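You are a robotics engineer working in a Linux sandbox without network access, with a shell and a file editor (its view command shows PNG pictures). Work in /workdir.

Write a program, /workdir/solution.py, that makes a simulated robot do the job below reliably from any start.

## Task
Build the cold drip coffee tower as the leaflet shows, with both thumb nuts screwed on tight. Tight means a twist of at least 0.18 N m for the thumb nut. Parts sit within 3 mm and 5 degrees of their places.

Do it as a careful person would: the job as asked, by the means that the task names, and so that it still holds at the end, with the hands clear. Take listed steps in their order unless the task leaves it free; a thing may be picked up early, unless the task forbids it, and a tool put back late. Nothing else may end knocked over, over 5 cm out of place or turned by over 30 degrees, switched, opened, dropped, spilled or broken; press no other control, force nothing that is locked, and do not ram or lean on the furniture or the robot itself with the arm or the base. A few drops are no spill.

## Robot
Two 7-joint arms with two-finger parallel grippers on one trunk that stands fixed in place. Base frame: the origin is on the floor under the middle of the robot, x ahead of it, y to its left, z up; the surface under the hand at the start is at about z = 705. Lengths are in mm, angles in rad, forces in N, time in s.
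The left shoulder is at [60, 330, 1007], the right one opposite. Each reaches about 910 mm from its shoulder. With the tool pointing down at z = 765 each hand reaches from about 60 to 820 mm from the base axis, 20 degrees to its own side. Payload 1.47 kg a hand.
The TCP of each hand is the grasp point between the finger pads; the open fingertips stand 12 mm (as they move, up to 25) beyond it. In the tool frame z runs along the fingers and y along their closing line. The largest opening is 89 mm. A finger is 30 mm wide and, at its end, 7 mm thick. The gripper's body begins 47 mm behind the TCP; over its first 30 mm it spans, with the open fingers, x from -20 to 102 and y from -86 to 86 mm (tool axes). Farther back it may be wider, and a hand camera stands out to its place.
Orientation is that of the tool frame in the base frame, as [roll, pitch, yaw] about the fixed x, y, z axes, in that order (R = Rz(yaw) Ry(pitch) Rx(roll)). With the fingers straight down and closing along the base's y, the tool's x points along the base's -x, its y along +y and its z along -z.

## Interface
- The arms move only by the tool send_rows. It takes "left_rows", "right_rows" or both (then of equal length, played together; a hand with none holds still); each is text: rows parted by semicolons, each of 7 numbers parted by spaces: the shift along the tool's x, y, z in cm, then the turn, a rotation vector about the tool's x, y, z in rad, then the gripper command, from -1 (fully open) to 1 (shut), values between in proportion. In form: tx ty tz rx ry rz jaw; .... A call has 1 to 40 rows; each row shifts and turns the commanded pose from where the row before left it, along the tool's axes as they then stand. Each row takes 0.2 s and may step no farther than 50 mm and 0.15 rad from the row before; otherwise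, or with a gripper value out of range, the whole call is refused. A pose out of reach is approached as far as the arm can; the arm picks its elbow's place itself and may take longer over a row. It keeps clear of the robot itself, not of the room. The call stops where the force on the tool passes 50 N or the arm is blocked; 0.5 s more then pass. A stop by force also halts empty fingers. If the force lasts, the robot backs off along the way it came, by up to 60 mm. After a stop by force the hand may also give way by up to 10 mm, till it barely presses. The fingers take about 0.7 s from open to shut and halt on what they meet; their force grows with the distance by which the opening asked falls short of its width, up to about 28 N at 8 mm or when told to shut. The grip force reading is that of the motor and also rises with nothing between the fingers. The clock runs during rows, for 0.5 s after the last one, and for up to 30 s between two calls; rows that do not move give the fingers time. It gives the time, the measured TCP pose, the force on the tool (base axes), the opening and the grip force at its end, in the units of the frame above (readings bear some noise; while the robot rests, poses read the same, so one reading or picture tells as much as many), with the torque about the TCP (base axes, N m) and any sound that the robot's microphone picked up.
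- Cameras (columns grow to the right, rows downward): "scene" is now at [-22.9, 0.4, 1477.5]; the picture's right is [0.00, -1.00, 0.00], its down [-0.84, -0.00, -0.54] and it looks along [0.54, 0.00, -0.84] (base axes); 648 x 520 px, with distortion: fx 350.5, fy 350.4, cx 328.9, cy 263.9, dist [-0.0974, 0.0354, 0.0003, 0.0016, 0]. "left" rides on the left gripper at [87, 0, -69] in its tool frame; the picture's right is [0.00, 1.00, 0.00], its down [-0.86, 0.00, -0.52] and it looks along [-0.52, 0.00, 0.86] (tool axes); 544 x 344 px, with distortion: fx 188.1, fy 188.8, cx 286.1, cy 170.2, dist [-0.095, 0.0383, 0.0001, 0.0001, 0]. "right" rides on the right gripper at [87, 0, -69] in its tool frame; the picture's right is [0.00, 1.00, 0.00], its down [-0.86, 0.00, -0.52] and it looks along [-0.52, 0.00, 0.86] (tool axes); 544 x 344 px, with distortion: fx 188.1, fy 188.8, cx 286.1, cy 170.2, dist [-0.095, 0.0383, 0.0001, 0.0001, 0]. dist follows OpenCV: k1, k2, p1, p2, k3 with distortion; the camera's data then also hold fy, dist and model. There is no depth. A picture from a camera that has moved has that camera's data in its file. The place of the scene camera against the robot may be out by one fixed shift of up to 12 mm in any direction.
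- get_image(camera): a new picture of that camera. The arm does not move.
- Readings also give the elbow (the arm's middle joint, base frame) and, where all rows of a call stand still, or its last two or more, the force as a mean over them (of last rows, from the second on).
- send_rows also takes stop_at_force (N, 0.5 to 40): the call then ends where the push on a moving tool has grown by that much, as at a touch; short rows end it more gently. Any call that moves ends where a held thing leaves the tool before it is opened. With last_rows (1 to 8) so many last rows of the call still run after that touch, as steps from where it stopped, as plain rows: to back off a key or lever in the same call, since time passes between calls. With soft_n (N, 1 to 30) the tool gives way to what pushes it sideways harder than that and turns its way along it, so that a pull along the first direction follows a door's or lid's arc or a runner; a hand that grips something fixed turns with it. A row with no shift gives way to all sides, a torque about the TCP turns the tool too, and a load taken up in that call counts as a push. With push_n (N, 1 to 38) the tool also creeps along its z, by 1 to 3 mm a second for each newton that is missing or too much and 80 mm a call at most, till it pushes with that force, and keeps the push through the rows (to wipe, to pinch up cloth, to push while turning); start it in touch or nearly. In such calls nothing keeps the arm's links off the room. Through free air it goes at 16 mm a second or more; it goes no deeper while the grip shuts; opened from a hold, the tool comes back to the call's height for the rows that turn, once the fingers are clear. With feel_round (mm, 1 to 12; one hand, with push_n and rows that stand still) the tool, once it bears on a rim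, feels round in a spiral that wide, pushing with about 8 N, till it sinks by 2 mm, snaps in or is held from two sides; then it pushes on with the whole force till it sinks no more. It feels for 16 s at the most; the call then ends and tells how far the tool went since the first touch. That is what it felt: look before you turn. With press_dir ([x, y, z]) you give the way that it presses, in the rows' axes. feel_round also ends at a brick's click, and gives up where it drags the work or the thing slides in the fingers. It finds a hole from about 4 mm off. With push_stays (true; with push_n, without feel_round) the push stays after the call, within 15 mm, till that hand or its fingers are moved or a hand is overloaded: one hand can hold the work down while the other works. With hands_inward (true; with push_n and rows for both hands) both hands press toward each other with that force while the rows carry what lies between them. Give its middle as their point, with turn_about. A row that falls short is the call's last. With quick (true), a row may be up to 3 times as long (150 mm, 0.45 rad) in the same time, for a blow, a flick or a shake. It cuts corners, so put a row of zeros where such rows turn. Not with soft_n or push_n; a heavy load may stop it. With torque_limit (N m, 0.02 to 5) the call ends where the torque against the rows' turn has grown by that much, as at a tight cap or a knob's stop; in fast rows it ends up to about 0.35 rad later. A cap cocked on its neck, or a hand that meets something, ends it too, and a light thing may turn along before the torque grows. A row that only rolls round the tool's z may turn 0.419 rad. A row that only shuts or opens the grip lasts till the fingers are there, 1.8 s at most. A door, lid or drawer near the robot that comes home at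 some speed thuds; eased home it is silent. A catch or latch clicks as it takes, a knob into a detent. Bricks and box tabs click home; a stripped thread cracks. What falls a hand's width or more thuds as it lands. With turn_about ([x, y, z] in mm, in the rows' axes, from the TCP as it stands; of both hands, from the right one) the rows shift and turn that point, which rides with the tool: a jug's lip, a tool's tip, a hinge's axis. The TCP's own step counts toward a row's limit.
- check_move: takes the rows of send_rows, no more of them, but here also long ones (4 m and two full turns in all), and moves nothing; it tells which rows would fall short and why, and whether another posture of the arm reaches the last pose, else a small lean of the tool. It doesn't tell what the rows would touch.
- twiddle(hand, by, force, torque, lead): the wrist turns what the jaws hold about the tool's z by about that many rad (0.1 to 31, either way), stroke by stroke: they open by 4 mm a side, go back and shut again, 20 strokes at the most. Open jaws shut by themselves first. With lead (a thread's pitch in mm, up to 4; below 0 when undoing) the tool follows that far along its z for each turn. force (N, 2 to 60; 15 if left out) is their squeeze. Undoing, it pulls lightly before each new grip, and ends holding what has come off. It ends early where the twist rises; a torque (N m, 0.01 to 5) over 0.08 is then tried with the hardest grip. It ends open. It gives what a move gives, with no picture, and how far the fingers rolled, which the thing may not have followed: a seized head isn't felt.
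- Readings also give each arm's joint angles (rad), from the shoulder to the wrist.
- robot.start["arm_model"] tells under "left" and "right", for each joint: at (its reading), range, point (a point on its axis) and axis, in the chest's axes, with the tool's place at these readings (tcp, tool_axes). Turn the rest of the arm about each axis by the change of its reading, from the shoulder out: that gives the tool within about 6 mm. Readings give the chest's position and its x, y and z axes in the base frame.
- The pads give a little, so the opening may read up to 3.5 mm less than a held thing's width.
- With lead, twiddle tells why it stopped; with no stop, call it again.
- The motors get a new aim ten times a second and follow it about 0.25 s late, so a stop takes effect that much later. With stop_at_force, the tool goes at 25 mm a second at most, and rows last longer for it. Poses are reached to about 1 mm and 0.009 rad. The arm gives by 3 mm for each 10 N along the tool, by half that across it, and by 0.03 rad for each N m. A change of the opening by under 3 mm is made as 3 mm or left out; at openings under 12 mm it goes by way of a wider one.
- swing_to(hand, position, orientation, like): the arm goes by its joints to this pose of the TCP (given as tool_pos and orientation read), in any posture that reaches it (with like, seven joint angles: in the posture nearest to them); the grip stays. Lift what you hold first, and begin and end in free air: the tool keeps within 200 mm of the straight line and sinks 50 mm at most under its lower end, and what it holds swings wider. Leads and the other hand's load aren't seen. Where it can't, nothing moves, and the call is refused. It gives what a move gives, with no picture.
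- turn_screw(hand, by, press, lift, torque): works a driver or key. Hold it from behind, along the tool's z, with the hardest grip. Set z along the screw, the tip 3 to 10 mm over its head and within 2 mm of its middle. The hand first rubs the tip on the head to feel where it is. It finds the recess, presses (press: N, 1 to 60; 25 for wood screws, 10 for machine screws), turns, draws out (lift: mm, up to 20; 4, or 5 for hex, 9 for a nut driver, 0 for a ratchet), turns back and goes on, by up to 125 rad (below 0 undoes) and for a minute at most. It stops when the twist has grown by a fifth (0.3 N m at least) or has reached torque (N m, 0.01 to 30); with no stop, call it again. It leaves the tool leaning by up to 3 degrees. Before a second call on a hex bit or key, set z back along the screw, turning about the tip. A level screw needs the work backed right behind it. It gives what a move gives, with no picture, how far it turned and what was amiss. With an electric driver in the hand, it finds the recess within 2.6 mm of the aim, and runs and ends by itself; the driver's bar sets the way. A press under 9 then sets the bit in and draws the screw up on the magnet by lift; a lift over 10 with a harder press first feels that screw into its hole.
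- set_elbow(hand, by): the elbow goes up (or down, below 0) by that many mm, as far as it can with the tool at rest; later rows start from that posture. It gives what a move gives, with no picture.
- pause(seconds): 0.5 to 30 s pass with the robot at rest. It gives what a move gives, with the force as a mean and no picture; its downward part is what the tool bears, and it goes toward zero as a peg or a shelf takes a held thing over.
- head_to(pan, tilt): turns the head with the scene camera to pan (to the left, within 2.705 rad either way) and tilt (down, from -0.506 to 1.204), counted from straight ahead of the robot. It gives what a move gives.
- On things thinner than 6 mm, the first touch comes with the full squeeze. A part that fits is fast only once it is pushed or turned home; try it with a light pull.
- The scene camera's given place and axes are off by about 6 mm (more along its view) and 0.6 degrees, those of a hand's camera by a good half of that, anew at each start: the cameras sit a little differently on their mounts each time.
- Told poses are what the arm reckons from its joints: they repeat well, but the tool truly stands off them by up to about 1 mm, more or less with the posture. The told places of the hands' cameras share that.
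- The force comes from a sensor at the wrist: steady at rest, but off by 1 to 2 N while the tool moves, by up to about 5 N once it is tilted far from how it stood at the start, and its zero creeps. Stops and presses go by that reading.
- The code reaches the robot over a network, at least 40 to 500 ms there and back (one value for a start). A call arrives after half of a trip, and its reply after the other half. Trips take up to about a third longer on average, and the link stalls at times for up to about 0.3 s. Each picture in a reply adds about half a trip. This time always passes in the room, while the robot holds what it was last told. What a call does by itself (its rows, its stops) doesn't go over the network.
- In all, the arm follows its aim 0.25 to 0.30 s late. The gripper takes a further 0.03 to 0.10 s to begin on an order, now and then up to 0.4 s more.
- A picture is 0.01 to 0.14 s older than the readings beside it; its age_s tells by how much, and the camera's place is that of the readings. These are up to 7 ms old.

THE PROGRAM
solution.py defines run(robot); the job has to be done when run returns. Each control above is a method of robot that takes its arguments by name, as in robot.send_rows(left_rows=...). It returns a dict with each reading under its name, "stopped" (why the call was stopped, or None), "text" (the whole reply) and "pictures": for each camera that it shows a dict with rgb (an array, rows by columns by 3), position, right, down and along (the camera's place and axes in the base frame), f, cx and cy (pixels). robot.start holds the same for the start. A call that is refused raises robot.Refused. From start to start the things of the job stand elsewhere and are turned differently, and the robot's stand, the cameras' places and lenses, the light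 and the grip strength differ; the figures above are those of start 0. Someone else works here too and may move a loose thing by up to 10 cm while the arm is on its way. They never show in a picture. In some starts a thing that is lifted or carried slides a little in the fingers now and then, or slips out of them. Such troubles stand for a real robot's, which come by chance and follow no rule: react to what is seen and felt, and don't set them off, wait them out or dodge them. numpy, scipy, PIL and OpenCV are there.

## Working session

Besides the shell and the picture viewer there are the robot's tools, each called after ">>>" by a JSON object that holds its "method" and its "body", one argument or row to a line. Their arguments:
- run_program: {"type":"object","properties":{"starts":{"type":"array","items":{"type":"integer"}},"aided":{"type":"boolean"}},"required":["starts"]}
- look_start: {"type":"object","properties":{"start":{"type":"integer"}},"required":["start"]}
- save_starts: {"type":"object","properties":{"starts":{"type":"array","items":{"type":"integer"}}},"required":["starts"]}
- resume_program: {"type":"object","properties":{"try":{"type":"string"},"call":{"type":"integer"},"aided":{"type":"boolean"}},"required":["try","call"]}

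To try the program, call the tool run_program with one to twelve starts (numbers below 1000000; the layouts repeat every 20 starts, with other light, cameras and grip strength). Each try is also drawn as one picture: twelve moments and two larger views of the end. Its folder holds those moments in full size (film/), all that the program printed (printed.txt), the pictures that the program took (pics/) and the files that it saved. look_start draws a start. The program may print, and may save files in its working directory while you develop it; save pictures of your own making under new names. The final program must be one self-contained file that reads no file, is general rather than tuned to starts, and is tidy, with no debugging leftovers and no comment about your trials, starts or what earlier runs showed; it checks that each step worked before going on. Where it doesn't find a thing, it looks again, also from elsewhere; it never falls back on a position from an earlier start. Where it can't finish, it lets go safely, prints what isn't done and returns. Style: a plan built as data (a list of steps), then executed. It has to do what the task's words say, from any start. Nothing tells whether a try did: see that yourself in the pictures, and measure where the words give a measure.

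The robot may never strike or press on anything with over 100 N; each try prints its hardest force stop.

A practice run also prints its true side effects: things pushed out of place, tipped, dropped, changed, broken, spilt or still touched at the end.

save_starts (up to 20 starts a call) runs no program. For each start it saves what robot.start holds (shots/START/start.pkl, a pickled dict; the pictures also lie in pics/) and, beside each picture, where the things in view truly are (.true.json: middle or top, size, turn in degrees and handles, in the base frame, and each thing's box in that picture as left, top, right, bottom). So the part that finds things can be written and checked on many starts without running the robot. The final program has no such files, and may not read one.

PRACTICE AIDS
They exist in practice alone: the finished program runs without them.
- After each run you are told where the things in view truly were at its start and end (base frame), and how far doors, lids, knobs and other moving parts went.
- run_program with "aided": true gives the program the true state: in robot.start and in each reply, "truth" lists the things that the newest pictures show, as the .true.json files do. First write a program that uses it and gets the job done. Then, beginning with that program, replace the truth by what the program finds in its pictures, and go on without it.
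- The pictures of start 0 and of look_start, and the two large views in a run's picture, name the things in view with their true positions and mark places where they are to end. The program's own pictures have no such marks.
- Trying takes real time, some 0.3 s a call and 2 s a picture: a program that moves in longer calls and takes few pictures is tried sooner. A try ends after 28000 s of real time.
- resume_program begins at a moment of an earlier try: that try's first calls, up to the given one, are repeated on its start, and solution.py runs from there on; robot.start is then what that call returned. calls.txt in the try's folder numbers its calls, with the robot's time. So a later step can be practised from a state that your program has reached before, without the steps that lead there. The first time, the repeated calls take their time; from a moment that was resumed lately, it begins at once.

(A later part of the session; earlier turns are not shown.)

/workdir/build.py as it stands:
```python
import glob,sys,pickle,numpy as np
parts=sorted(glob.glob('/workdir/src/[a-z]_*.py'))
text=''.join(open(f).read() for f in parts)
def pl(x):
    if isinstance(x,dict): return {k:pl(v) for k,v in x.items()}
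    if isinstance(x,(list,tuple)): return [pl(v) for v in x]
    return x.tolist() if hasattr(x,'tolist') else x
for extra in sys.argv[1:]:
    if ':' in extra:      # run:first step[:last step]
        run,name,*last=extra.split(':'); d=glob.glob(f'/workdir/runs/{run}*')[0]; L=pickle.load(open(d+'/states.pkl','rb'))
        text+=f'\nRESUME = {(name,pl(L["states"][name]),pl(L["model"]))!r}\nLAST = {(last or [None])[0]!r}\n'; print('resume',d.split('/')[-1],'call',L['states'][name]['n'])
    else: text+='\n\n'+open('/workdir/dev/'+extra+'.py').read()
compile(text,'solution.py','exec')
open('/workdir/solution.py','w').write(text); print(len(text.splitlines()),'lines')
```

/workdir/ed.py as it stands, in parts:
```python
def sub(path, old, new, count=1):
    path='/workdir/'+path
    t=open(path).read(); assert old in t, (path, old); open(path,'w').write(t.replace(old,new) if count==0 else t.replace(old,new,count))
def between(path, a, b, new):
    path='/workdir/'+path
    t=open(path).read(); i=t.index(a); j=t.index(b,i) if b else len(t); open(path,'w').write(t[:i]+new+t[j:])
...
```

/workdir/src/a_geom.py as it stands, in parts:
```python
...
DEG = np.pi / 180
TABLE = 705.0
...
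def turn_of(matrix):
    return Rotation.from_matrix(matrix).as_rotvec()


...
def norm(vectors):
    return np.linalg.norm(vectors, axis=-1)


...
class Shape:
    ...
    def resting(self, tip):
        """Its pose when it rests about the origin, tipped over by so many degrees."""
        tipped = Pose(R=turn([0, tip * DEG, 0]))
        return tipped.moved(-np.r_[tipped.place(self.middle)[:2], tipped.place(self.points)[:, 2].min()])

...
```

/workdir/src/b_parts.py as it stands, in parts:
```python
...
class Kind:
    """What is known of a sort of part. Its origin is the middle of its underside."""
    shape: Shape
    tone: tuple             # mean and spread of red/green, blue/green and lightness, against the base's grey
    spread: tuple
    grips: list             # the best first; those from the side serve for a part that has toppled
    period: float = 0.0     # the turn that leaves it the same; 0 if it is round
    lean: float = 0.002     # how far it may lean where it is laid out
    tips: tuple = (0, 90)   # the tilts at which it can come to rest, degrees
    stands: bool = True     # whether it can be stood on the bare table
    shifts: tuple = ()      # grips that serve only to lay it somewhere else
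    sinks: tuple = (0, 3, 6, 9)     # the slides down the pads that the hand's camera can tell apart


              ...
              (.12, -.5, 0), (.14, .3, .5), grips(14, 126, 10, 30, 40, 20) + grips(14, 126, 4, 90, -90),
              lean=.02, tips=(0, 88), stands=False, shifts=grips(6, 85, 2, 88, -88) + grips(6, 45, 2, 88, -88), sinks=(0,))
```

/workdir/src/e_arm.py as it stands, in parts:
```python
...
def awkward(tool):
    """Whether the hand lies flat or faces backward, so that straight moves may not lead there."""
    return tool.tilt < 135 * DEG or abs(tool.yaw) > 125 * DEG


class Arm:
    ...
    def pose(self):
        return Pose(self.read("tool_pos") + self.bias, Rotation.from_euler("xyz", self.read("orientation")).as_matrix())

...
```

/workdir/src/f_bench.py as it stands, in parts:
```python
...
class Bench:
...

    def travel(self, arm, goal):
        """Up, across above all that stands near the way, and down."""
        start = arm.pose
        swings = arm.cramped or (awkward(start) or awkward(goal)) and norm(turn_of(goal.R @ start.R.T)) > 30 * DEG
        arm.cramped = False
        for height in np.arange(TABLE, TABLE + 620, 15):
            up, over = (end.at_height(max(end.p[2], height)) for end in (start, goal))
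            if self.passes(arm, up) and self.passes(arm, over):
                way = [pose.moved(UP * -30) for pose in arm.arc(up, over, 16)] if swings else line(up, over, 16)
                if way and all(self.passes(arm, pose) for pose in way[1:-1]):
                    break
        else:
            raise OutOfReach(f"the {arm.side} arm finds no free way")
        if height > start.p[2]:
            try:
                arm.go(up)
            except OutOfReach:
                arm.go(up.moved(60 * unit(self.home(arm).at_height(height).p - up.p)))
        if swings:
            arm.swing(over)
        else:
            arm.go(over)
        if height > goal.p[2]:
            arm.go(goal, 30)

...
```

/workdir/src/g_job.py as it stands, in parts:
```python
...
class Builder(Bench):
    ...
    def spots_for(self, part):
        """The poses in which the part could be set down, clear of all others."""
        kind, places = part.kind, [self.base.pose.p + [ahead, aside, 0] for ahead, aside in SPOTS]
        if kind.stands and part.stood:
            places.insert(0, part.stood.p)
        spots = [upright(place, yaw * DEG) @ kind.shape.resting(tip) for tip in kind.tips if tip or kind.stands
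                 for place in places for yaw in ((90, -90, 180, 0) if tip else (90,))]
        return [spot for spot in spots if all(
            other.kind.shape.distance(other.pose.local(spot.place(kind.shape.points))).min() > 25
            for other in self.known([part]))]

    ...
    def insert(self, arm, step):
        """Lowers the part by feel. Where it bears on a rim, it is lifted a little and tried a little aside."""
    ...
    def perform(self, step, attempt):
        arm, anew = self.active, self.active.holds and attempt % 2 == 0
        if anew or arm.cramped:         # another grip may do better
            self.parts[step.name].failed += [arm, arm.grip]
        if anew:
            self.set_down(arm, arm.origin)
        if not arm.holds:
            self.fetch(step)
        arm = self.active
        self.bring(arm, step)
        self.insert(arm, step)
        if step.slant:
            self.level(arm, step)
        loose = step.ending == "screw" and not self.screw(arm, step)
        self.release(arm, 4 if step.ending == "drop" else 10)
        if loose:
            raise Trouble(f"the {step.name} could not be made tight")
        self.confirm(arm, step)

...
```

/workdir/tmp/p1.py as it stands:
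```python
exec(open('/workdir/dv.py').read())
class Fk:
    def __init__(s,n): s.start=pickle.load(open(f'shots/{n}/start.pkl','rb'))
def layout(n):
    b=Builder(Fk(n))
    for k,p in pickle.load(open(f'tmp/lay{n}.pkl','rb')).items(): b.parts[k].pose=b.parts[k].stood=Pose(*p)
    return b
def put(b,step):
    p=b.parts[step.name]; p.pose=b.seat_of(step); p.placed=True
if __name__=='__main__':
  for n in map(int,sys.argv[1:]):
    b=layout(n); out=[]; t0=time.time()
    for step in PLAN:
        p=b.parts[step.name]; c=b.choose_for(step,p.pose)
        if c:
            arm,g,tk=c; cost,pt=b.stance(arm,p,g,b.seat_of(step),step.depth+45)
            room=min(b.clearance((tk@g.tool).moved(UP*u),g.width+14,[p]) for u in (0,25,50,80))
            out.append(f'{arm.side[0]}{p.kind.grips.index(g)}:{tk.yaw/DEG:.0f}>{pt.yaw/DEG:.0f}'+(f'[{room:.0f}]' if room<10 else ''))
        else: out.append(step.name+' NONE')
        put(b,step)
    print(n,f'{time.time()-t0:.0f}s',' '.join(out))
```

```bash
cd /workdir; cat src/c_vision.py src/d_search.py; cat ed.py; cat dev/trace.py dev/topple.py dev/t1.py; cat sec.sh br.sh
```

```text
# ---------------------------------------------------------------- pictures

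def tones(colours):
    red, green, blue = np.moveaxis(np.log(np.maximum(colours, 0) + 10), -1, 0)
    return np.stack([red - green, blue - green, green], -1)


class View:
    """One picture and its camera. `masks` are the (shape, pose) pairs of what stood there."""

    def __init__(self, picture, mount=Pose(), grey=(85, 85, 85)):
        axes = np.stack([picture["right"], picture["down"], picture["along"]], 1)
        self.told = Pose(picture["position"], Rotation.from_matrix(axes).as_matrix())
        self.camera = self.told @ mount
        self.masks, self.grey = [], np.array(grey, float)
        self.focus = np.array([picture["f"], picture["fy"]])
        self.centre = np.array([picture["cx"], picture["cy"]])
        self.lens = np.array(picture["dist"], float)
        self.image = cv2.GaussianBlur(np.asarray(picture["rgb"], np.float32), (0, 0), 0.6)
        self.size = np.array(self.image.shape[1::-1])

    def within(self, frame):
        """This view with everything counted from the given frame."""
        view, back = copy(self), frame.inverse()
        view.camera, view.masks = back @ self.camera, [(shape, back @ pose) for shape, pose in self.masks]
        return view

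    def project(self, points):
        local = self.camera.local(points)
        x, y = (np.clip(local[..., i] / np.maximum(local[..., 2], 1.0), -3, 3) for i in (0, 1))
        k1, k2, p1, p2, k3 = self.lens
        r2 = x * x + y * y
        radial = 1 + r2 * (k1 + r2 * (k2 + r2 * k3))
        bent = np.stack([x * radial + 2 * p1 * x * y + p2 * (r2 + 2 * x * x),
                         y * radial + p1 * (r2 + 2 * y * y) + 2 * p2 * x * y], -1)
        return bent * self.focus + self.centre

    def slopes(self, points):
        """Pixels per mm, as (point, base axis, picture axis)."""
        return (self.project(points[:, None] + 0.1 * np.eye(3)) - self.project(points)[:, None]) / 0.1

    def inside(self, pixels, border=4):
        return ((pixels > border) & (pixels < self.size - 1 - border)).all(-1)

    def sees(self, points, shape, pose):
        """Which of these points of a shape (own frame) are in the picture and behind nothing else."""
        points = pose.place(points)
        seen = self.inside(self.project(points))
        for other, there in self.masks:
            if other.solids is not shape.solids or norm(there.place(shape.middle) - pose.place(shape.middle)) > 25:
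                seen[seen] = ~other.hides(there.local(points[seen]), there.local(self.camera.p), 1.0)
        return seen

    def colours(self, pixels):
        grid = pixels.reshape(len(pixels), -1, 2).astype(np.float32)
        found = cv2.remap(self.image, grid, None, cv2.INTER_CUBIC, borderMode=cv2.BORDER_REPLICATE)
        return found.reshape(*pixels.shape[:-1], 3)

    def likeness(self, kind, pixels):
        """How well the colours at these pixels suit the kind, from 0 to 1."""
        off = (tones(self.colours(pixels)) - tones(self.grey) - kind.tone) / kind.spread
        return 1 / (1 + (off ** 2).sum(-1) / 4) ** 2

    def edges(self, shape, pose):
        """The model's edge points that show here, and their tangents, in its own frame."""
        points, tangents = shape.edges(pose.local(self.camera.p))
        seen = self.sees(points, shape, pose)
        return points[seen], tangents[seen]

    def normals(self, points, tangents):
        along = unit(self.project(points + 0.2 * tangents) - self.project(points))
        return np.stack([-along[:, 1], along[:, 0]], 1)

    def nearest_edges(self, pixels, normals, span):
        """For each pixel: how far along its normal the picture has an edge, and how clear it is."""
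        steps = np.arange(-span - 1.5, span + 1.6, 0.5)
        along = normals[:, ::-1] * [1, -1]
        line = pixels[:, None] + steps[:, None] * normals[:, None]
        profile = sum(self.colours(line + side * along[:, None]) for side in (-1, 0, 1)) / 3
        light = (np.maximum(profile, 1) / 128) ** 2         # the lens blurs light, not pixel values
        slope = norm(light[:, 2:] - light[:, :-2])
        before, here, after, steps = slope[:, :-2], slope[:, 1:-1], slope[:, 2:], steps[2:-2]
        contrast = 64 * here / np.sqrt(light[:, 2:-2].mean(2) + 0.05)
        worth = np.sqrt(contrast) * np.exp(-(steps / span) ** 2) * ((here >= before) & (here > after))
        best = np.arange(len(pixels)), worth.argmax(1)
        bend = np.minimum(before[best] + after[best] - 2 * here[best], -1e-9)
        offset = steps[best[1]] + np.clip(0.25 * (before[best] - after[best]) / bend, -0.3, 0.3)
        strength = contrast[best] * (worth[best] > 0)
        return offset, strength ** 2 / (strength ** 2 + 9.0 ** 2)


@dataclass
class Matches:
    """Model points (own frame) and the picture edges that they should lie on."""
    view: View
    points: np.ndarray
    normals: np.ndarray
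    pixels: np.ndarray
    clear: np.ndarray

    @classmethod
    def near(cls, view, pose, points, tangents, span):
        placed = pose.place(points)
        pixels, normals = view.project(placed), view.normals(placed, tangents @ pose.R.T)
        offset, clear = view.nearest_edges(pixels, normals, span)
        return cls(view, points, normals, pixels + offset[:, None] * normals, clear)

    def misses(self, pose):
        """Misses in pixels, and their slopes along the base axes."""
        placed = pose.place(self.points)
        miss = ((self.view.project(placed) - self.pixels) * self.normals).sum(1)
        return miss, np.einsum("nij,nj->ni", self.view.slopes(placed), self.normals)

    def weights(self, miss, scale):
        return self.clear / (1 + (miss / scale) ** 2) ** 2


def as_seen(shape, view, pose):
    """The shape with just the edges that this view shows of it, each moved to where it shows."""
    points, tangents = view.edges(shape, pose)
    found = Matches.near(view, pose, points, tangents, 2)
    miss, slope = found.misses(pose)
    points = points - (slope * (miss / (slope ** 2).sum(1))[:, None]) @ pose.R
    clear = np.flatnonzero(found.clear > 0.25)
    kept = clear[np.unique(np.round(found.pixels[clear] / 2), axis=0, return_index=True)[1]]
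    seen = copy(shape)
    seen.edges = lambda eye: (points[kept], tangents[kept])
    return seen


@dataclass
class Fit:
    pose: Pose
    score: float            # share of the expected edges that the pictures show
    count: int = 0
    crosswise: float = 1.0  # how well the edges across the part's axis show, against all its edges
    matches: list = field(default_factory=list)


def refine(shape, views, pose, slack, spans=(4, 3, 2, 1.5, 1.5), anchor=None, axes=np.eye(3)):
    """Fits the shape to the views. `slack` tells by how much it may shift along and turn about
    the columns of `axes`, counted from the anchor."""
    anchor = anchor or pose
    basis = np.kron(np.eye(2), axes) * slack
    matches = []
    for index, span in enumerate(spans):
        if index % 3 == 0:
            shown = [(view, *view.edges(shape, pose)) for view in views]
        matches = [Matches.near(view, pose, p, t, span) for view, p, t in shown if len(p)]
        if not matches:
            return Fit(pose, 0.0)
        for _ in range(3):
            strayed = np.linalg.solve(basis, np.r_[pose.p - anchor.p, turn_of(pose.R @ anchor.R.T)])
            matrix, vector = np.eye(6), -strayed
            for match in matches:
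                miss, slope = match.misses(pose)
                turning = np.cross(match.points, slope @ pose.R) * [1, 1, not shape.round]
                rows = np.hstack([slope, turning @ pose.R.T]) @ basis
                weighted = rows.T * match.weights(miss, span / 2) * 2
                matrix, vector = matrix + weighted @ rows, vector - weighted @ miss
            pose = pose.moved(*(basis @ np.linalg.solve(matrix, vector)).reshape(2, 3))
    found = np.concatenate([m.clear * np.exp(-(m.misses(pose)[0] / 0.8) ** 2) for m in matches])
    across = np.concatenate([abs(tangents[:, 2]) < 0.5 for _, _, tangents in shown])
    return Fit(pose, float(found.mean()), len(found), found @ across / (found.mean() * across.sum() + 1e-9), matches)


# ---------------------------------------------------------------- searching and calibrating

def plan_maps(kind, views, grid):
    """The views laid onto a level grid: where they show the kind's colour, and edges (as doubled directions)."""
    total, seen = 0.0, 0.5
    for view in views:
        pixels = view.project(grid)
        flat = cv2.GaussianBlur(view.colours(pixels), (0, 0), 0.5)
        slope = cv2.Sobel(flat, -1, 0, 1) + 1j * cv2.Sobel(flat, -1, 1, 0)
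        doubled = (slope ** 2).sum(-1)
        doubled /= abs(doubled) + 45.0 ** 2
        inside = view.inside(pixels)[..., None]
        total = total + np.stack([view.likeness(kind, pixels), doubled.real, doubled.imag], -1) * inside
        seen = seen + inside
    return (total / seen).astype(np.float32)


def blobs(kind, tip, views, middle, half, count, cell=2.0):
    """The poses about `middle` at which the views show the kind's colour and its level edges, when it rests so tipped."""
    shape, rest = kind.shape, kind.shape.resting(tip)
    points, tangents = shape.edges(rest.local(UP * 2000))
    points, tangents = rest.place(points), tangents @ rest.R.T
    points, tangents = points[abs(tangents[:, 2]) < 0.5], tangents[abs(tangents[:, 2]) < 0.5]
    layers = np.round(points[:, 2] / 8).astype(int)
    side = int(norm(points[:, :2]).max() / cell) + 3
    near = np.arange(-side, side + 1) * cell
    xs, ys = (middle[i] + np.arange(-half[i] - near[-1], half[i] + near[-1], cell) for i in (0, 1))
    yaws = np.arange(0, 2 * np.pi if tip else kind.period or DEG, 5 * DEG if side > 20 else 15 * DEG)
    colour, edge = np.zeros((2, len(yaws), len(xs), len(ys)), np.float32)
    for layer, _ in Counter(layers).most_common(3):
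        level = layers == layer
        height = points[level, 2].mean()
        maps = plan_maps(kind, views, np.stack(np.broadcast_arrays(xs[:, None], ys, middle[2] + height), -1))
        section = np.stack(np.broadcast_arrays(near[:, None], near, height - 1), -1)
        for index, yaw in enumerate(yaws):
            turned = upright((0, 0, 0), yaw)
            solid = shape.distance((turned @ rest).local(section)) < 0
            colour[index] += cv2.filter2D(maps[..., 0], -1, solid / max(solid.sum(), 1))
            across = -((tangents[level] @ turned.R.T) @ [1, 1j, 0]) ** 2
            outline = np.zeros(solid.shape, complex)
            np.add.at(outline, tuple(np.round(turned.place(points[level])[:, :2] / cell).astype(int).T + side), across)
            edge[index] += cv2.filter2D(maps[..., 1], -1, outline.real) + cv2.filter2D(maps[..., 2], -1, outline.imag)
    scores = np.maximum(edge, 0) * np.maximum(colour, 0)
    scores *= (abs(xs - middle[0]) < half[0])[:, None] & (abs(ys - middle[1]) < half[1])
    for _ in range(count * 2 if tip else count):        # a lying part is offered both ways round
        k, i, j = np.unravel_index(scores.argmax(), scores.shape)
        if scores[k, i, j] > 0:
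            yield upright((xs[i], ys[j], middle[2]), yaws[k]) @ rest
        alike = (np.cos(yaws - yaws[k]) > 0) | (tip == 0)
        scores[alike[:, None, None] & (np.hypot(xs[:, None] - xs[i], ys - ys[j]) < 15)] = 0


def colour_fit(kind, views, pose):
    core = kind.shape.core
    found = [view.likeness(kind, view.project(pose.place(core)))[view.sees(core, kind.shape, pose)] for view in views]
    return float(np.concatenate(found).sum() / (sum(map(len, found)) + 1))


def judged(kind, views, pose, slack, **options):
    """A fit whose score takes in the colour."""
    fit = refine(kind.shape, views, pose, slack, **options)
    fit.score *= np.sqrt(colour_fit(kind, views, fit.pose))
    return fit


def polished(kind, views, fit, slack, **options):
    """Fits again from poses round about, as long as that finds a better one."""
    middle, lean = kind.shape.middle, min(slack[3], 0.12)
    nudges = [(5 * way, 0 * way) for way in np.eye(3)]
    nudges += [(0 * UP, lean * way) for way in np.eye(3)[:2] if lean > 0.03]
    nudges += [(0 * UP, UP * 8 / kind.shape.reach)]
    for _ in range(3):
        start = fit
        for shift, spin in nudges:
            for sign in (1, -1):
                pose = fit.pose.moved(sign * shift, sign * spin)
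                pose.p += fit.pose.R @ middle - pose.R @ middle
                trial = judged(kind, views, pose, slack, **options)
                fit = trial if trial.score > fit.score + 0.01 else fit
        if fit is start:
            break
    return fit


def leaning(kind, views, fit, slack):
    """The best of this fit and of those that lean to any side: a little about the top, or far about the middle."""
    top, middle = fit.pose.place([UP * kind.shape.height, kind.shape.middle])
    starts = [fit.pose.about(pivot, lean * turn(UP * way * 45 * DEG)[0])
              for pivot, lean in ((top, 0.12), (top, 0.28), (middle, 0.45), (middle, 0.7)) for way in range(8)]
    return max([fit] + [judged(kind, views, pose, slack) for pose in starts], key=lambda fit: fit.score)


def candidates(kind, views, middle, half, slack, count=4, tip=0):
    """Fits of the kind to its likeliest blobs, the best first."""
    fits = [judged(kind, views, pose, slack) for pose in blobs(kind, tip, views, middle, half, count)]
    return sorted(fits, key=lambda fit: -fit.score)


def calibrate(sightings, base):
    """Finds the base's pose and the cameras' seats that suit all pictures of the base best.
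    `sightings` holds a list of Matches for each camera."""
    def unpack(x):
        return upright(base.p + x[:3], base.yaw + x[3] / 100), [Pose(m[:3], turn(m[3:] / 100)) for m in x[4:].reshape(-1, 6)]

    def misses(x):
        pose, mounts = unpack(x)
        found = [x[4:] / 30, [150 * (pose.p[2] - TABLE)]]      # the pictures hardly tell the height from the seats
        for mount, matches in zip(mounts, sightings):
            for m in matches:
                m.view.camera = m.view.told @ mount
                top = (m.points[:, 2] > BASE.shape.height - 0.1) & (m.clear > 0.3)
                found.append(((m.view.project(pose.place(m.points[top])) - m.pixels[top]) * m.normals[top]).sum(1))
        return np.concatenate(found)

    result = least_squares(misses, np.zeros(4 + 6 * len(sightings)), loss="soft_l1", f_scale=0.3)
    return *unpack(result.x), float(np.mean(np.abs(misses(result.x)) < 1))


def calibrate_on(base, view_sets):
    """Calibrates each camera by its set of views. Returns the base's pose, the seats and the share of edges met."""
    sightings = []
    for views in view_sets:
        found = [candidates(BASE, [view], base.p, (45, 45), [8, 8, 10, .01, .01, .15], count=1) for view in views]
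        sightings.append([fits[0].matches[0] for fits in found if fits and fits[0].score > 0.3])
        if len(sightings[-1]) < len(views) - 2:
            return base, [], 0.0
    for matches in sightings:       # the base looks the same either way round
        for m in matches:
            placed = norm(m.view.project(base.place(m.points)) - m.pixels).sum()
            if norm(m.view.project(base.place(m.points * [-1, -1, 1])) - m.pixels).sum() < placed:
                m.points = m.points * [-1, -1, 1]
    base, mounts, _ = calibrate(sightings, base)
    sightings = [[Matches.near(m.view, base, *m.view.edges(BASE.shape, base), 1.5) for m in matches] for matches in sightings]
    return calibrate(sightings, base)
def sub(path, old, new, count=1):
    path='/workdir/'+path
    t=open(path).read(); assert old in t, (path, old); open(path,'w').write(t.replace(old,new) if count==0 else t.replace(old,new,count))
def between(path, a, b, new):
    path='/workdir/'+path
    t=open(path).read(); i=t.index(a); j=t.index(b,i) if b else len(t); open(path,'w').write(t[:i]+new+t[j:])
A,B,C,D,E_,F,G=['src/'+n for n in ('a_geom.py','b_parts.py','c_vision.py','d_search.py','e_arm.py','f_bench.py','g_job.py')]
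# ---- development trace
import pickle, traceback, sys, time
np.set_printoptions(precision=1, suppress=True, linewidth=200)
LOG = {'views': [], 'states': {}, 'fits': []}
OUT = []; BRIEF = []
def say(*a): OUT.append(' '.join(str(x) for x in a))
def pp(P): return f'{P.p} y{P.yaw/DEG:.1f} t{P.R[:2,2]/DEG}'
class Spy:
    def __init__(s, robot): s.r = robot; s.n = 0; s.start = robot.start; s.Refused = robot.Refused; s.pic = None
    def __getattr__(s, k):
        f = getattr(s.r, k)
        def call(**kw):
            r = f(**kw); s.n += 1
            if k == 'get_image': s.pic = r['pictures'][kw['camera']]; s.truth = r.get('truth'); return r
            side = kw.get('hand') or ('left' if 'left_rows' in kw else 'right')
            g = lambda n: np.array(r[side + '_' + n])
            opt = {a: b for a, b in kw.items() if 'rows' not in a and a not in ('like', 'orientation', 'position', 'hand')}
            say(f'   {s.n} {k[:4]} {side[0]} {g("tool_pos")} F{g("wrist_force")} T{g("ft_torque")*1000} gap {g("finger_gap")} j6 {g("joint angles")[5]:.1f} el {g("elbow")[2]:.0f}', opt or '', (r['stopped'] or '')[:75], r.get('sound') or '')
            for key in r:
                if 'out of reach' in key: say('      SHORT', r[key]); BRIEF.append(f'SHORT@{s.n}')
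            if k == 'twiddle' or 'thud' in r['text'] or 'click' in r['text']: say('      TEXT', ' | '.join(l for l in r['text'].splitlines() if not l.startswith(('left', 'right', 'chest', 'head', 'clock'))))
            return r
        return call
def wrapm(cls, name, before=None, after=None):
    f = getattr(cls, name)
    def g(*a, **k):
        c = before(*a, **k) if before else None
        r = f(*a, **k)
        if after: after(r, c, *a, **k)
        return r
    setattr(cls, name, g)
def _look(v, c, b, arm):
    v.n = b.robot.n
    LOG['views'].append(dict(n=v.n, pic=b.robot.pic, side=arm.side, tool=(arm.pose.p, arm.pose.R), gap=arm.gap, mount=(arm.mount.p, arm.mount.R), grey=arm.grey,
                             holds=arm.holds and arm.holds.name, parts={p.name: (p.pose.p, p.pose.R) for p in b.known()}, truth=b.robot.truth))
    say(f'   {v.n} look')
wrapm(Bench, 'look', after=_look)
SC = []
def truth_off(b, part):
    mid = part.pose.place([0, 0, part.kind.shape.height / 2]); word = part.name.split()[-1]
    T = [(np.array(t['centre']) - mid, t['tilt']) for t in b.robot.truth or [] if t['name'].split()[-1] == word and norm(np.array(t['centre']) - mid) < 30]
    return '%s %d' % min(T, key=lambda t: norm(t[0])) if T else None
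_j = judged
def judged(*a, **k):
    f = _j(*a, **k); SC.append(round(float(f.score), 2)); return f
wrapm(Bench, 'stays', lambda b, p, v: SC.clear(), lambda r, c, b, p, v: say('  stays', r, SC[:1], max(SC[1:] + [0])))
wrapm(Bench, 'track', lambda b, p, v: p.pose, lambda r, c, b, p, v: say('  track', p.name, 'moved', p.pose.p - c.p, pp(p.pose), 'true', truth_off(b, p)))
RS = []
_r = refine
def refine(*a, **k):
    f = _r(*a, **k); RS.append(round(float(f.score), 2)); return f
wrapm(Builder, 'see_held', lambda b, a, v: (RS.clear(), a.held)[1], lambda r, c, b, a, v: say('  held d', a.holds.pose.p - (a.pose @ c).p, turn_of(a.holds.pose.R @ (a.pose @ c).R.T) / DEG, 'is', pp(a.holds.pose), RS[-1], max(RS[:-1] + [0]), 'SLID' if a.held is not c else '', 'true', truth_off(b, a.holds)))
wrapm(Builder, 'see_hosts', lambda b, s, v: b.seat_of(s), lambda r, c, b, s, v: say('  seat d', b.seat_of(s).p - c.p, pp(b.seat_of(s)), [pp(b.parts[n].pose) for n in s.onto] if len(s.onto) > 1 else ''))
wrapm(Builder, 'line_up', after=lambda r, c, b, a, t: say('  lined up, off', (a.pose @ a.held).p - t))
wrapm(Builder, 'lower', after=lambda r, c, b, a, s, *x, **k: say('  lowered to', round(b.height_over(a, s), 1), 'for', x[0], 'STOP' if r else ''))
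wrapm(Builder, 'pick', lambda b, p, a, g, t: say('  pick', p.name, a.side, 'grip', [*p.kind.grips, *p.kind.shifts].index(g), pp(t), 'tilt', round(t.tilt / DEG)))
wrapm(Bench, 'find_again', lambda b, p: say('  find_again', p.name, p.missed), lambda r, c, b, p: say('  found again', pp(p.pose), 'tilt', round(p.pose.tilt / DEG), 'true', truth_off(b, p)))
wrapm(Builder, 'set_down', lambda b, a, P: (say('  set_down', pp(P)), BRIEF.append('set_down')))
_print = print
def print(*a): say('  PRINT', *a); BRIEF.append('<' + ' '.join(map(str, a))[:110] + '>')
def _state(b, step):
    LOG['states'][step.name] = dict(n=b.robot.n, active=b.active and b.active.side, arms=[dict(mount=(a.mount.p.tolist(), a.mount.R.tolist()), grey=list(map(float, a.grey)), opening=a.opening) for a in b.arms],
                                    parts={p.name: (p.pose.p.tolist(), p.pose.R.tolist(), p.placed) for p in b.known()})
    say(f'== {step.name} at call {b.robot.n}'); return len(OUT), time.time(), b.robot.n
def _done(r, c, b, step):
    p = b.parts[step.name]; say('  placed', pp(p.pose), 'off', p.pose.p - b.seat_of(step).p, SC[-1:], 'true', truth_off(b, p))
    part = OUT[c[0]:]
    n = sum("lined up" in l for l in part); slid = sum('SLID' in l for l in part)
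    if step.ending == 'screw': BRIEF.append([l.split("torque_limit': ")[1][:4] for l in part if 'torque_limit' in l][-1] + f"/{sum('torque_limit' in l for l in part)}")
    low = [l.split()[2] for l in part if 'lowered' in l][-1]
    if n > 1 or slid or float(low) > 1.5 and step.ending == 'seat': BRIEF.append(f"{step.name} {low}" + (f' x{n}' if n > 1 else '') + ' slid' * slid)
    if step is PLAN[-1]: BRIEF.append('END')
CUR = []
def _before(b, step, attempt):
    if attempt == 0: CUR[:] = [_state(b, step)]
wrapm(Builder, 'perform', _before, lambda r, c, b, step, attempt: _done(r, CUR[0], b, step))
wrapm(Bench, 'survey', after=lambda r, c, b: [say('  found', p.name, pp(p.pose)) for p in b.known()])
_run = run
RESUME = LAST = None
def run(robot):
    spy = Spy(robot)
    try:
        if RESUME:
            name, st, model = RESUME; spy.n = st['n']; spy.start = {**model, **robot.start}
            def restore(b):
                for a, d in zip(b.arms, st['arms']):
                    a.mount, a.grey, a.opening = Pose(*d['mount']), d['grey'], d['opening']; a.send([np.zeros(6)])
                    if a.side == st['active']: b.active = a
                for k, (p, R, placed) in st['parts'].items(): b.parts[k].pose, b.parts[k].placed = Pose(p, R), placed; b.parts[k].stood = Pose(p, R)
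            Bench.survey = restore
            i = [s.name for s in PLAN].index(name); perform = Builder.perform
            Builder.perform = lambda b, s, k: perform(b, s, k) if i <= PLAN.index(s) <= ([x.name for x in PLAN].index(LAST) if LAST else 99) else None
        LOG['model'] = {k: spy.start.get(k) for k in ('arm_model', 'chest position', 'chest axes')}
        _run(spy)
    except Exception:
        say(traceback.format_exc()); _print(traceback.format_exc()[-250:])
    finally:
        _print(', '.join(BRIEF))
        open('trace.txt', 'w').write('\n'.join(OUT) + '\n'); pickle.dump(LOG, open('log.pkl', 'wb')); pickle.dump({k: LOG.get(k) for k in ('states', 'model')}, open('states.pkl', 'wb'))

TOPPLE = {}
_pick = Builder.pick
def _topple(b, part, arm, grip, taken):
    _pick(b, part, arm, grip, taken)
    if part.name in TOPPLE:
        up, spin = TOPPLE.pop(part.name)
        arm.go(arm.pose.moved(UP * up)); arm.go(arm.pose.about(arm.pose.p, np.array(spin) * DEG))
        arm.holds = None; part.pose = arm.pose @ arm.held; part.lose()
        arm.open_to(grip.width + 6); time.sleep(2)
        raise Setback('toppled')
Builder.pick = _topple
_persist = Builder.persist
def _goon(b, title, action):
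    try: return _persist(b, title, action)
    except Trouble as t:
        print('TROUBLE', t)
        if 'post' in title or 'shelf' in title or title in ('survey', 'withdrawing'): raise
        _persist(b, 'withdrawing', lambda k: b.withdraw()); b.active = b.arms[0]
        step = next(s for s in PLAN if s.name == title)
        for s in PLAN:
            if title in s.onto: SKIP.add(s.name)
SKIP = set()
Builder.persist = lambda b, title, action: None if title in SKIP else _goon(b, title, action)
wrapm(Bench, 'find_again', after=lambda r, c, b, p: BRIEF.append(f'[tilt {p.pose.tilt / DEG:.0f} true {truth_off(b, p)}]'))
TOPPLE.update({'grounds cup': (50, (0, -50, 0)), 'sieve disc': (45, (0, 70, 0)), 'first short post': (20, (0, 30, 0)),
               'first thumb nut': (30, (0, -50, 0)), 'second thumb nut': (30, (55, 0, 0)), 'valve needle': (110, (0, 25, 0))})
#!/bin/bash
# sec.sh run "step" [all]
f=$(ls -d runs/$1*|head -1)/trace.txt
awk -v s="== $2" 'index($0,"== ")==1{p=index($0,s)==1} p' $f | if [ -n "$3" ]; then cat; else grep -v -E "^   [0-9]+ (send|look|swin)" ; fi | cut -c1-${W:-175}
#!/bin/bash
# br.sh run first last : compact lines between two call numbers
awk -v a=$2 -v b=$3 '/^   [0-9]+ /{n=$1} n>=a && n<=b' $(ls -d runs/$1*|head -1)/trace.txt | grep -v -E "^   [0-9]+ look" | sed -e 's/ T\[[^]]*\]//' -e "s/{'stop_at_force': \([0-9.]*\)}/s\1/" -e 's/stopped in row/STOP/' -e 's/\[0. 0. 0.\] \[0. 0. 0.\] //' -e 's/  */ /g' | cut -c1-${W:-140}
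```

```bash
cd /workdir; cat > tmp/e51.py <<'EOF'
import sys; sys.path.insert(0,'/workdir')
from ed import *
between(F,'    def travel(self, arm, goal):','        for height in np.arange(TABLE, TABLE + 620, 15):','''    def travel(self, arm, goal):
        """Takes the hand to the goal: joint by joint where straight moves may not lead there, else straight."""
        turns = norm(turn_of(goal.R @ arm.pose.R.T)) > 30 * DEG
        if arm.cramped or turns and (awkward(arm.pose) or awkward(goal)):
            arm.cramped = False
            with suppress(self.robot.Refused, OutOfReach):
                return self.cross(arm, goal, swings=True)
        self.cross(arm, goal, swings=False)

    def cross(self, arm, goal, swings):
        """Up, across above all that stands near the way, and down."""
        start = arm.pose
''')
sub(G,'''resting(tip) for tip in kind.tips if tip or kind.stands
''','''resting(tip)
                 for tip in sorted({0, kind.tips[-1]}) if tip or kind.stands
''')
sub(G,'''        arm, anew = self.active, self.active.holds and attempt % 2 == 0
''','''        arm = self.active
        anew = arm.holds and (attempt % 2 == 0 or arm.grip in step.kind.shifts)
''')
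sub(B,'lean=.02, tips=(0, 88)','lean=.02, tips=(0, 116, 88)')
sub(B,"# the tilts at which it can come to rest, degrees","# the tilts at which it can come to rest (degrees); it is laid down at the last")
EOF
python3 tmp/e51.py; grep -n "tips" src/*.py | cut -c1-170; cat tmp/p3.py
```

```text
src/b_parts.py:6:    """How far the fingertips stand beyond the TCP."""
src/b_parts.py:27:    """Grips at a height, with the fingertips reaching `past` it and the hand leaning by each pitch (degrees)."""
src/b_parts.py:41:    tips: tuple = (0, 90)   # the tilts at which it can come to rest (degrees); it is laid down at the last
src/b_parts.py:79:             tips=(0, 62, 90), shifts=grips(47, 8, 10, 110, -110, 130))
src/b_parts.py:83:           tips=(0, 82, 98), shifts=grips(53, 8, 10, 90, -90, 120) + grips(62, 32, 10, 90, -90))
src/b_parts.py:84:FUNNEL = Kind(stopper(27, 22.5, 17.5, 4.5), (-.01, -.01, -.55), (.06, .05, .3), grips(54, 18.5, 9, 30, 40, 20), tips=(0,))
src/b_parts.py:85:CUP_LID = Kind(stopper(27.4, 22.5, 18, 4), (.02, -.05, .72), (.05, .05, .3), grips(55, 18.5, 9, 30, 40, 20), tips=(0,))
src/b_parts.py:86:FLASK_LID = Kind(stopper(26.9, 22.5, 11.8, 11.8), (.66, -.22, -.05), (.14, .08, .4), grips(54, 18.5, 9, 30, 40, 20), tips=(0,))
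src/b_parts.py:89:             tips=(0, 108), shifts=grips(14, 29.5, 2.2, 72) + grips(14, 43, 4, 108, -108), sinks=())
src/b_parts.py:92:              lean=.02, tips=(0, 116, 88), stands=False, shifts=grips(6, 85, 2, 88, -88) + grips(6, 45, 2, 88, -88), sinks=(0,))
src/f_bench.py:212:        for tip in kind.tips if fallen else (0,):
src/g_job.py:162:                 for tip in sorted({0, kind.tips[-1]}) if tip or kind.stands
src/g_job.py:255:            tips = arm.pose.place(UP * finger_reach(arm.gap))[2] + 7
src/g_job.py:256:            end = self.height_over(arm, seat) - (tips - self.parts[step.onto[0]].top)
exec(open('/workdir/tmp/p1.py').read().split("if __name__")[0])
class Got(Exception): pass
def pk(s,part,arm,grip,taken): s.got=f'{arm.side[0]}{[*part.kind.grips,*part.kind.shifts].index(grip)}'; s.part=part
def sd(s,arm,put): raise Got(s.got+('h' if norm(put.p-s.part.stood.p)<35 else '')+('L' if put.tilt>1 else ''))
Builder.pick=pk; Builder.set_down=sd
res={}; import os
for n in map(int,sys.argv[1:]):
    rng=np.random.default_rng(n); b=layout(n)
    for step in PLAN:
        p=b.parts[step.name]; home=p.pose
        for rep in range(int(os.environ.get('REP',2)) if len(p.kind.tips)>1 and any(w in step.name for w in os.environ.get('ONLY','').split(',')) else 0):
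            for _ in range(100):
                yaw=rng.uniform(-np.pi,np.pi); r=rng.uniform(30,90); a=yaw+rng.normal(0,.5)
                P=upright((*(home.p[:2]+r*np.array([np.cos(a),np.sin(a)])),b.base.pose.p[2]+4),yaw)@p.kind.shape.resting(180 if 'nut' in step.name and rep%3==0 else p.kind.tips[-1])
                if all(o.kind.shape.distance(o.pose.local(P.place(p.kind.shape.points))).min()>2 for o in b.known([p])): break
            p.pose=P; t0=time.time(); c=b.choose_for(step,P)
            if c: r=f'{c[0].side[0]}{p.kind.grips.index(c[1])}'
            else:
                try: b.relay(p,step)
                except Got as e: r='R'+str(e)
                except Trouble: r=f'X({n},{yaw/DEG:.0f})'
            res.setdefault(step.name,[]).append(r+(f'!{time.time()-t0:.0f}' if time.time()-t0>15 else ''))
        put(b,step)
for k,v in res.items(): print(f'{k:18s}',' '.join(v))
```

```bash
cd /workdir; ls runs | tail -12; grep -n "PRINT\|^==" runs/037*/trace.txt | cut -c1-190 | head -60
```

```text
033_start134
034_start122
034_start123
034_start135
034_start136
034_start137
034_start138
034_start139
035_start138
036_start143
036_start148
037_start143
3:== first thumb nut at call 828
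24:  PRINT first thumb nut: toppled
41:  PRINT first thumb nut: the first thumb nut lies the other way round
62:  PRINT first thumb nut: it found no way there; nothing moved
64:  PRINT first thumb nut: it found no way there; nothing moved
112:  PRINT first thumb nut: the first thumb nut was not where it had been
141:  PRINT first thumb nut: it found no way there; nothing moved
199:  PRINT first thumb nut: it found no way there; nothing moved
201:  PRINT first thumb nut: it found no way there; nothing moved
231:  PRINT first thumb nut: it found no way there; nothing moved
233:  PRINT first thumb nut: it found no way there; nothing moved
234:  PRINT TROUBLE first thumb nut: no success in 10 attempts
248:== second thumb nut at call 988
270:  PRINT second thumb nut: toppled
405:== water flask at call 1120
448:== valve needle at call 1147
470:  PRINT valve needle: toppled
498:  PRINT TROUBLE the valve needle is not to be found
501:== flask lid at call 1201
543:  PRINT The tower is built.
```

```bash
cd /workdir; python3 build.py trace topple t1 "036_start143:first thumb nut"
```

```text
resume 036_start143 call 826
1621 lines
```

>>> {"method": "resume_program", "body": {
  "try": "036_start143",
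  "call": 826,
  "aided": true
}}

```text
start 143: the program ran to its end; ended at 2374 s after 513 calls; force stops 0; side effects: none; picture: runs/038_start143/film.png
truly, at the start (base frame, mm): tower base middle [491.0, -140.0, 717.0], turned -80.0 degrees; long post middle [600.0, -337.0, 792.0], turned -86.0 degrees; short post middle [609.0, -477.0, 762.0], turned -86.0 degrees; long post middle [605.0, -407.0, 792.0], turned -86.0 degrees; short post middle [614.0, -546.0, 762.0], turned -86.0 degrees; drip jug middle [562.0, 53.0, 749.0], turned -85.0 degrees; jug funnel middle [379.0, 45.0, 719.0], turned -85.0 degrees; cup shelf middle [352.0, -393.0, 718.0], turned -87.0 degrees; grounds cup middle [558.0, 155.0, 741.0], turned -85.0 degrees; sieve disc middle [457.0, 197.0, 734.0], turned -85.0 degrees; cup lid middle [372.0, 140.0, 719.0], turned -85.0 degrees; flask shelf middle [525.0, -407.0, 723.0], turned -86.0 degrees; water flask middle [546.0, 256.0, 761.0], turned -85.0 degrees; valve needle middle [468.0, 98.0, 775.0], turned -85.0 degrees; flask lid middle [364.0, 234.0, 719.0], turned -85.0 degrees; thumb nut middle [449.0, -552.0, 718.0], turned -86.0 degrees
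truly, at the end (base frame, mm): tower base middle [491.0, -140.0, 717.0], turned -80.0 degrees; long post middle [502.0, -209.0, 797.0], turned 9.0 degrees; short post middle [480.0, -72.0, 919.0], turned 11.0 degrees; long post middle [479.0, -72.0, 797.0], turned -80.0 degrees; short post middle [502.0, -209.0, 919.0], turned 8.0 degrees; drip jug middle [492.0, -141.0, 763.0], turned -106.0 degrees; jug funnel middle [492.0, -141.0, 806.0], turned -91.0 degrees; cup shelf middle [491.0, -140.0, 860.0], turned 99.0 degrees; grounds cup middle [490.0, -140.0, 868.0], turned -104.0 degrees; cup lid middle [490.0, -139.0, 903.0], turned -106.0 degrees; flask shelf middle [491.0, -140.0, 957.0], turned 99.0 degrees; water flask middle [492.0, -141.0, 993.0], turned -121.0 degrees; valve needle middle [508.0, 96.0, 733.0], turned -89.0 degrees; flask lid middle [492.0, -141.0, 1048.0], turned -107.0 degrees; thumb nut middle [502.0, -209.0, 972.0], turned 123.0 degrees; thumb nut middle [480.0, -72.0, 972.0], turned -167.0 degrees
<first thumb nut: toppled>, [tilt 0 true [-1.5 -0.2 -0.8] 180], <first thumb nut: the first thumb nut lies the other way round>, set_down, set_down, 0.25/18, first thumb nut 8.0 slid, <second thumb nut: toppled>, [tilt 0 true [-0.7 -0.3  2.4] 0], 0.25/18, <valve needle: toppled>, [tilt 108 true [ 1.  -0.4 -2.9] 106], <valve needle: the valve needle was not where it had been>, [tilt 106 true [ 1.7 -0.4 -4.5] 106], <valve needle: the valve needle was not where it had been>, [tilt 106 true [ 1.7 -0.3 -4.3] 106], <valve needle: the valve needle was not where it had been>, [tilt 107 true [ 1.5 -0.5 -4.4] 106], <valve needle: the valve needle was not where it had been>, [tilt 107 true [ 1.8 -0.5 -5.5] 106], <valve needle: the valve needle was not where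 it had been>, [tilt 106 true [ 1.5 -0.4 -3.8] 106], <valve needle: the valve needle was not where it had been>, [tilt 107 true [ 0.2 -0.6 -4.2] 106], <valve needle: the valve needle was not where it had been>, [tilt 106 true [ 1.3 -0.6 -4.9] 106], <valve needle: the valve needle was not where it had been>, [tilt 106 true [-0.5 -0.7 -3. ] 106], <valve needle: the valve needle was not where it had been>, <TROUBLE valve needle: no success in 10 attempts>, END, <The tower is built.>
```

```bash
cd /workdir; ./sec.sh 038 "valve needle" all | head -90 | sed -e 's/ T\[[^]]*\]//' | cut -c1-150
```

```text
== valve needle at call 1174
  pick valve needle left grip 0 [467.6  97.8 705. ] y-15.2 t[ 0.6 -0.5] tilt 1
   1175 send l [ 463.4   98.7 1079.6] F[ 0.7  0.6 -0.2] gap 88.7 j6 0.8 el 1295   
   1176 send l [462.   97.6 948.5] F[ 0.6  0.7 -0.2] gap 88.7 j6 0.3 el 1302   
   1177 send l [462.1  97.5 948.8] F[ 0.7  0.7 -0.1] gap 29.6 j6 0.3 el 1302   
   1178 look
  stays True [0.44] 0.41
  track valve needle moved [-0.9  1.   0. ] [466.7  98.8 705. ] y-13.9 t[1.3 0.1] true [-0.2 -1.   4.1] 2
   1179 send l [463.4 101.5 878.1] F[0.7 0.7 0. ] gap 29.6 j6 0.1 el 1303 {'stop_at_force': 6}  
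   1180 look
  stays True [0.35] 0.27
  track valve needle moved [ 4.3 -4.3  0. ] [471.1  94.6 705. ] y-9.1 t[-0.7  2.2] true [-2.3  0.9  4. ] 2
   1181 send l [462.4 101.3 844. ] F[0.6 0.7 0.1] gap 29.6 j6 0.1 el 1298 {'stop_at_force': 6}  
   1182 look
  track valve needle moved [ 0.3 -0.5  0.1] [471.3  94.1 705.1] y-8.8 t[-0.8  2.3] true [-2.4  1.2  3.9] 2
   1183 send l [462.2 101.4 843.8] F[0.6 0.8 0.3] gap 13.9 j6 0.1 el 1298   
   1184 look
   1185 send l [461.8 100.4 869. ] F[ 0.6  0.8 -0.4] gap 13.9 j6 0.1 el 1302   
   1186 send l [461.9 100.3 979.6] F[ 0.6  0.5 -0.6] gap 13.9 j6 0.4 el 1300   
   1187 send l [462.9 100.4 979.1] F[ 0.5  0.6 -0.6] gap 13.9 j6 1.0 el 1304   
   1188 send l [462.8 100.4 979.2] F[0.5 0.6 0. ] gap 19.7 j6 1.0 el 1304   
      TEXT heard: thud
  PRINT valve needle: toppled
  find_again valve needle [440.1  95.5 911.6]
   1189 send l [462.8 100.4 979.2] F[0.5 0.6 0. ] gap 29.6 j6 1.0 el 1304   
   1190 send l [462.8 100.4 979.2] F[0.5 0.5 0. ] gap 29.6 j6 1.0 el 1304   
   1191 send l [410.  165.5 945.3] F[0.7 0.5 0.1] gap 29.6 j6 0.6 el 1291   
   1192 look
   1193 send l [ 410.1   25.6 1035.4] F[0.5 0.6 0. ] gap 29.6 j6 0.9 el 1302   
   1194 look
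   1195 send l [330.6  95.8 945.3] F[0.7 0.5 0.2] gap 29.6 j6 0.7 el 1277   
   1196 look
  found again [444.4  91.1 756.2] y-175.6 t[54.4  3.8] tilt 108 true [ 1.  -0.4 -2.9] 106
  pick valve needle left grip 5 [444.4  91.1 756.2] y-175.6 t[54.4  3.8] tilt 108
   1197 send l [330.7  96.1 990.6] F[0.6 0.3 0.1] gap 29.6 j6 0.9 el 1271   
   1198 send l [534.3  98.1 989.2] F[0.4 0.5 0.2] gap 29.6 j6 1.6 el 1245   
   1199 send l [532.7  97.  877.9] F[0.7 0.5 0.2] gap 29.6 j6 1.4 el 1233   
   1200 send l [532.7  97.  878.1] F[0.7 0.5 0.3] gap 21.8 j6 1.4 el 1233   
   1201 look
  stays False [0.48] 0
  PRINT valve needle: the valve needle was not where it had been
  find_again valve needle [508.9  95.6 735.3]
   1202 send l [532.7  96.9 878.2] F[0.5 0.2 0.4] gap 21.8 j6 1.4 el 1233   
   1203 send l [533.   98.  945.6] F[0.5 0.7 0.2] gap 21.8 j6 1.5 el 1243   
   1204 send l [477.9 165.5 944.3] F[0.6 0.5 0.2] gap 21.8 j6 0.6 el 1304   
   1205 look
   1206 send l [ 479.8   25.7 1064.8] F[0.4 0.7 0. ] gap 21.8 j6 1.0 el 1303   
   1207 look
   1208 send l [399.8  95.7 960.3] F[0.4 0.6 0.1] gap 21.8 j6 0.7 el 1297   
   1209 send l [399.4  95.3 945.1] F[0.5 0.5 0.4] gap 21.8 j6 0.7 el 1298   
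   1210 look
  found again [443.   90.5 755.7] y-173.5 t[54.9  4.2] tilt 106 true [ 1.7 -0.4 -4.5] 106
  pick valve needle left grip 3 [443.   90.5 755.7] y-173.5 t[54.9  4.2] tilt 106
   1211 send l [570.5 102.1 885.1] F[0.8 0.6 0. ] gap 21.8 j6 1.4 el 1223   
   1212 send l [570.  101.9 876.2] F[0.7 0.5 0.3] gap 21.8 j6 1.3 el 1222   
   1213 send l [570.  102.  876.1] F[0.8 0.5 0.3] gap 29.6 j6 1.3 el 1222   
   1214 look
  stays False [0.43] 0
  PRINT valve needle: the valve needle was not where it had been
  find_again valve needle [508.2  95.6 736.9]
   1215 send l [570.  101.9 876.1] F[0.7 0.5 0.3] gap 29.6 j6 1.3 el 1222   
   1216 send l [569.8 102.3 945.3] F[0.5 0.5 0.4] gap 29.6 j6 1.5 el 1232   
   1217 send l [478.7 165.4 944.3] F[0.6 0.5 0.1] gap 29.6 j6 0.6 el 1304   
   1218 look
   1219 send l [ 478.4   25.5 1065. ] F[0.7 0.8 0.2] gap 29.6 j6 1.0 el 1303   
   1220 look
   1221 send l [398.9  96.4 960.8] F[0.5 0.6 0.1] gap 29.6 j6 0.7 el 1297   
   1222 send l [398.7  95.1 944.3] F[0.6 0.6 0.3] gap 29.6 j6 0.7 el 1298   
   1223 look
  found again [442.9  90.3 755.1] y161.0 t[55.   4.4] tilt 106 true [ 1.7 -0.3 -4.3] 106
  pick valve needle left grip 3 [442.9  90.3 755.1] y161.0 t[55.   4.4] tilt 106
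   1224 send l [398.4  95.5 991. ] F[0.6 0.5 0.2] gap 29.6 j6 0.8 el 1294   
   1225 send l [571.5  82.9 989.2] F[0.8 0.5 0.2] gap 29.6 j6 1.8 el 1207   
   1226 send l [571.   83.6 873.8] F[ 0.6  0.4 -0.1] gap 29.6 j6 1.4 el 1203   
   1227 send l [571.   83.4 874.2] F[0.5 0.4 0.1] gap 29.6 j6 1.4 el 1203   
   1228 look
  stays False [0.48] 0
  PRINT valve needle: the valve needle was not where it had been
  find_again valve needle [508.2  95.5 736.8]
   1229 send l [571.   83.4 874.1] F[0.6 0.3 0.2] gap 29.6 j6 1.4 el 1203   
   1230 send l [570.3  83.  945. ] F[0.6 0.3 0.2] gap 29.6 j6 1.6 el 1212   
   1231 send l [478.7 166.5 944.8] F[0.7 0.3 0.1] gap 29.6 j6 0.6 el 1304   
   1232 look
   1233 send l [ 479.    25.2 1064.5] F[0.5 0.2 0. ] gap 29.6 j6 1.0 el 1303   
   1234 look
   1235 send l [399.3  95.4 975.3] F[0.6 0.4 0.1] gap 29.6 j6 0.8 el 1295   
   1236 send l [398.8  95.5 945.4] F[0.5 0.6 0.3] gap 29.6 j6 0.7 el 1298   
   1237 look
  found again [443.7  90.8 757.2] y-175.1 t[54.5  4. ] tilt 107 true [ 1.5 -0.5 -4.4] 106
  pick valve needle left grip 3 [443.7  90.8 757.2] y-175.1 t[54.5  4. ] tilt 107
```

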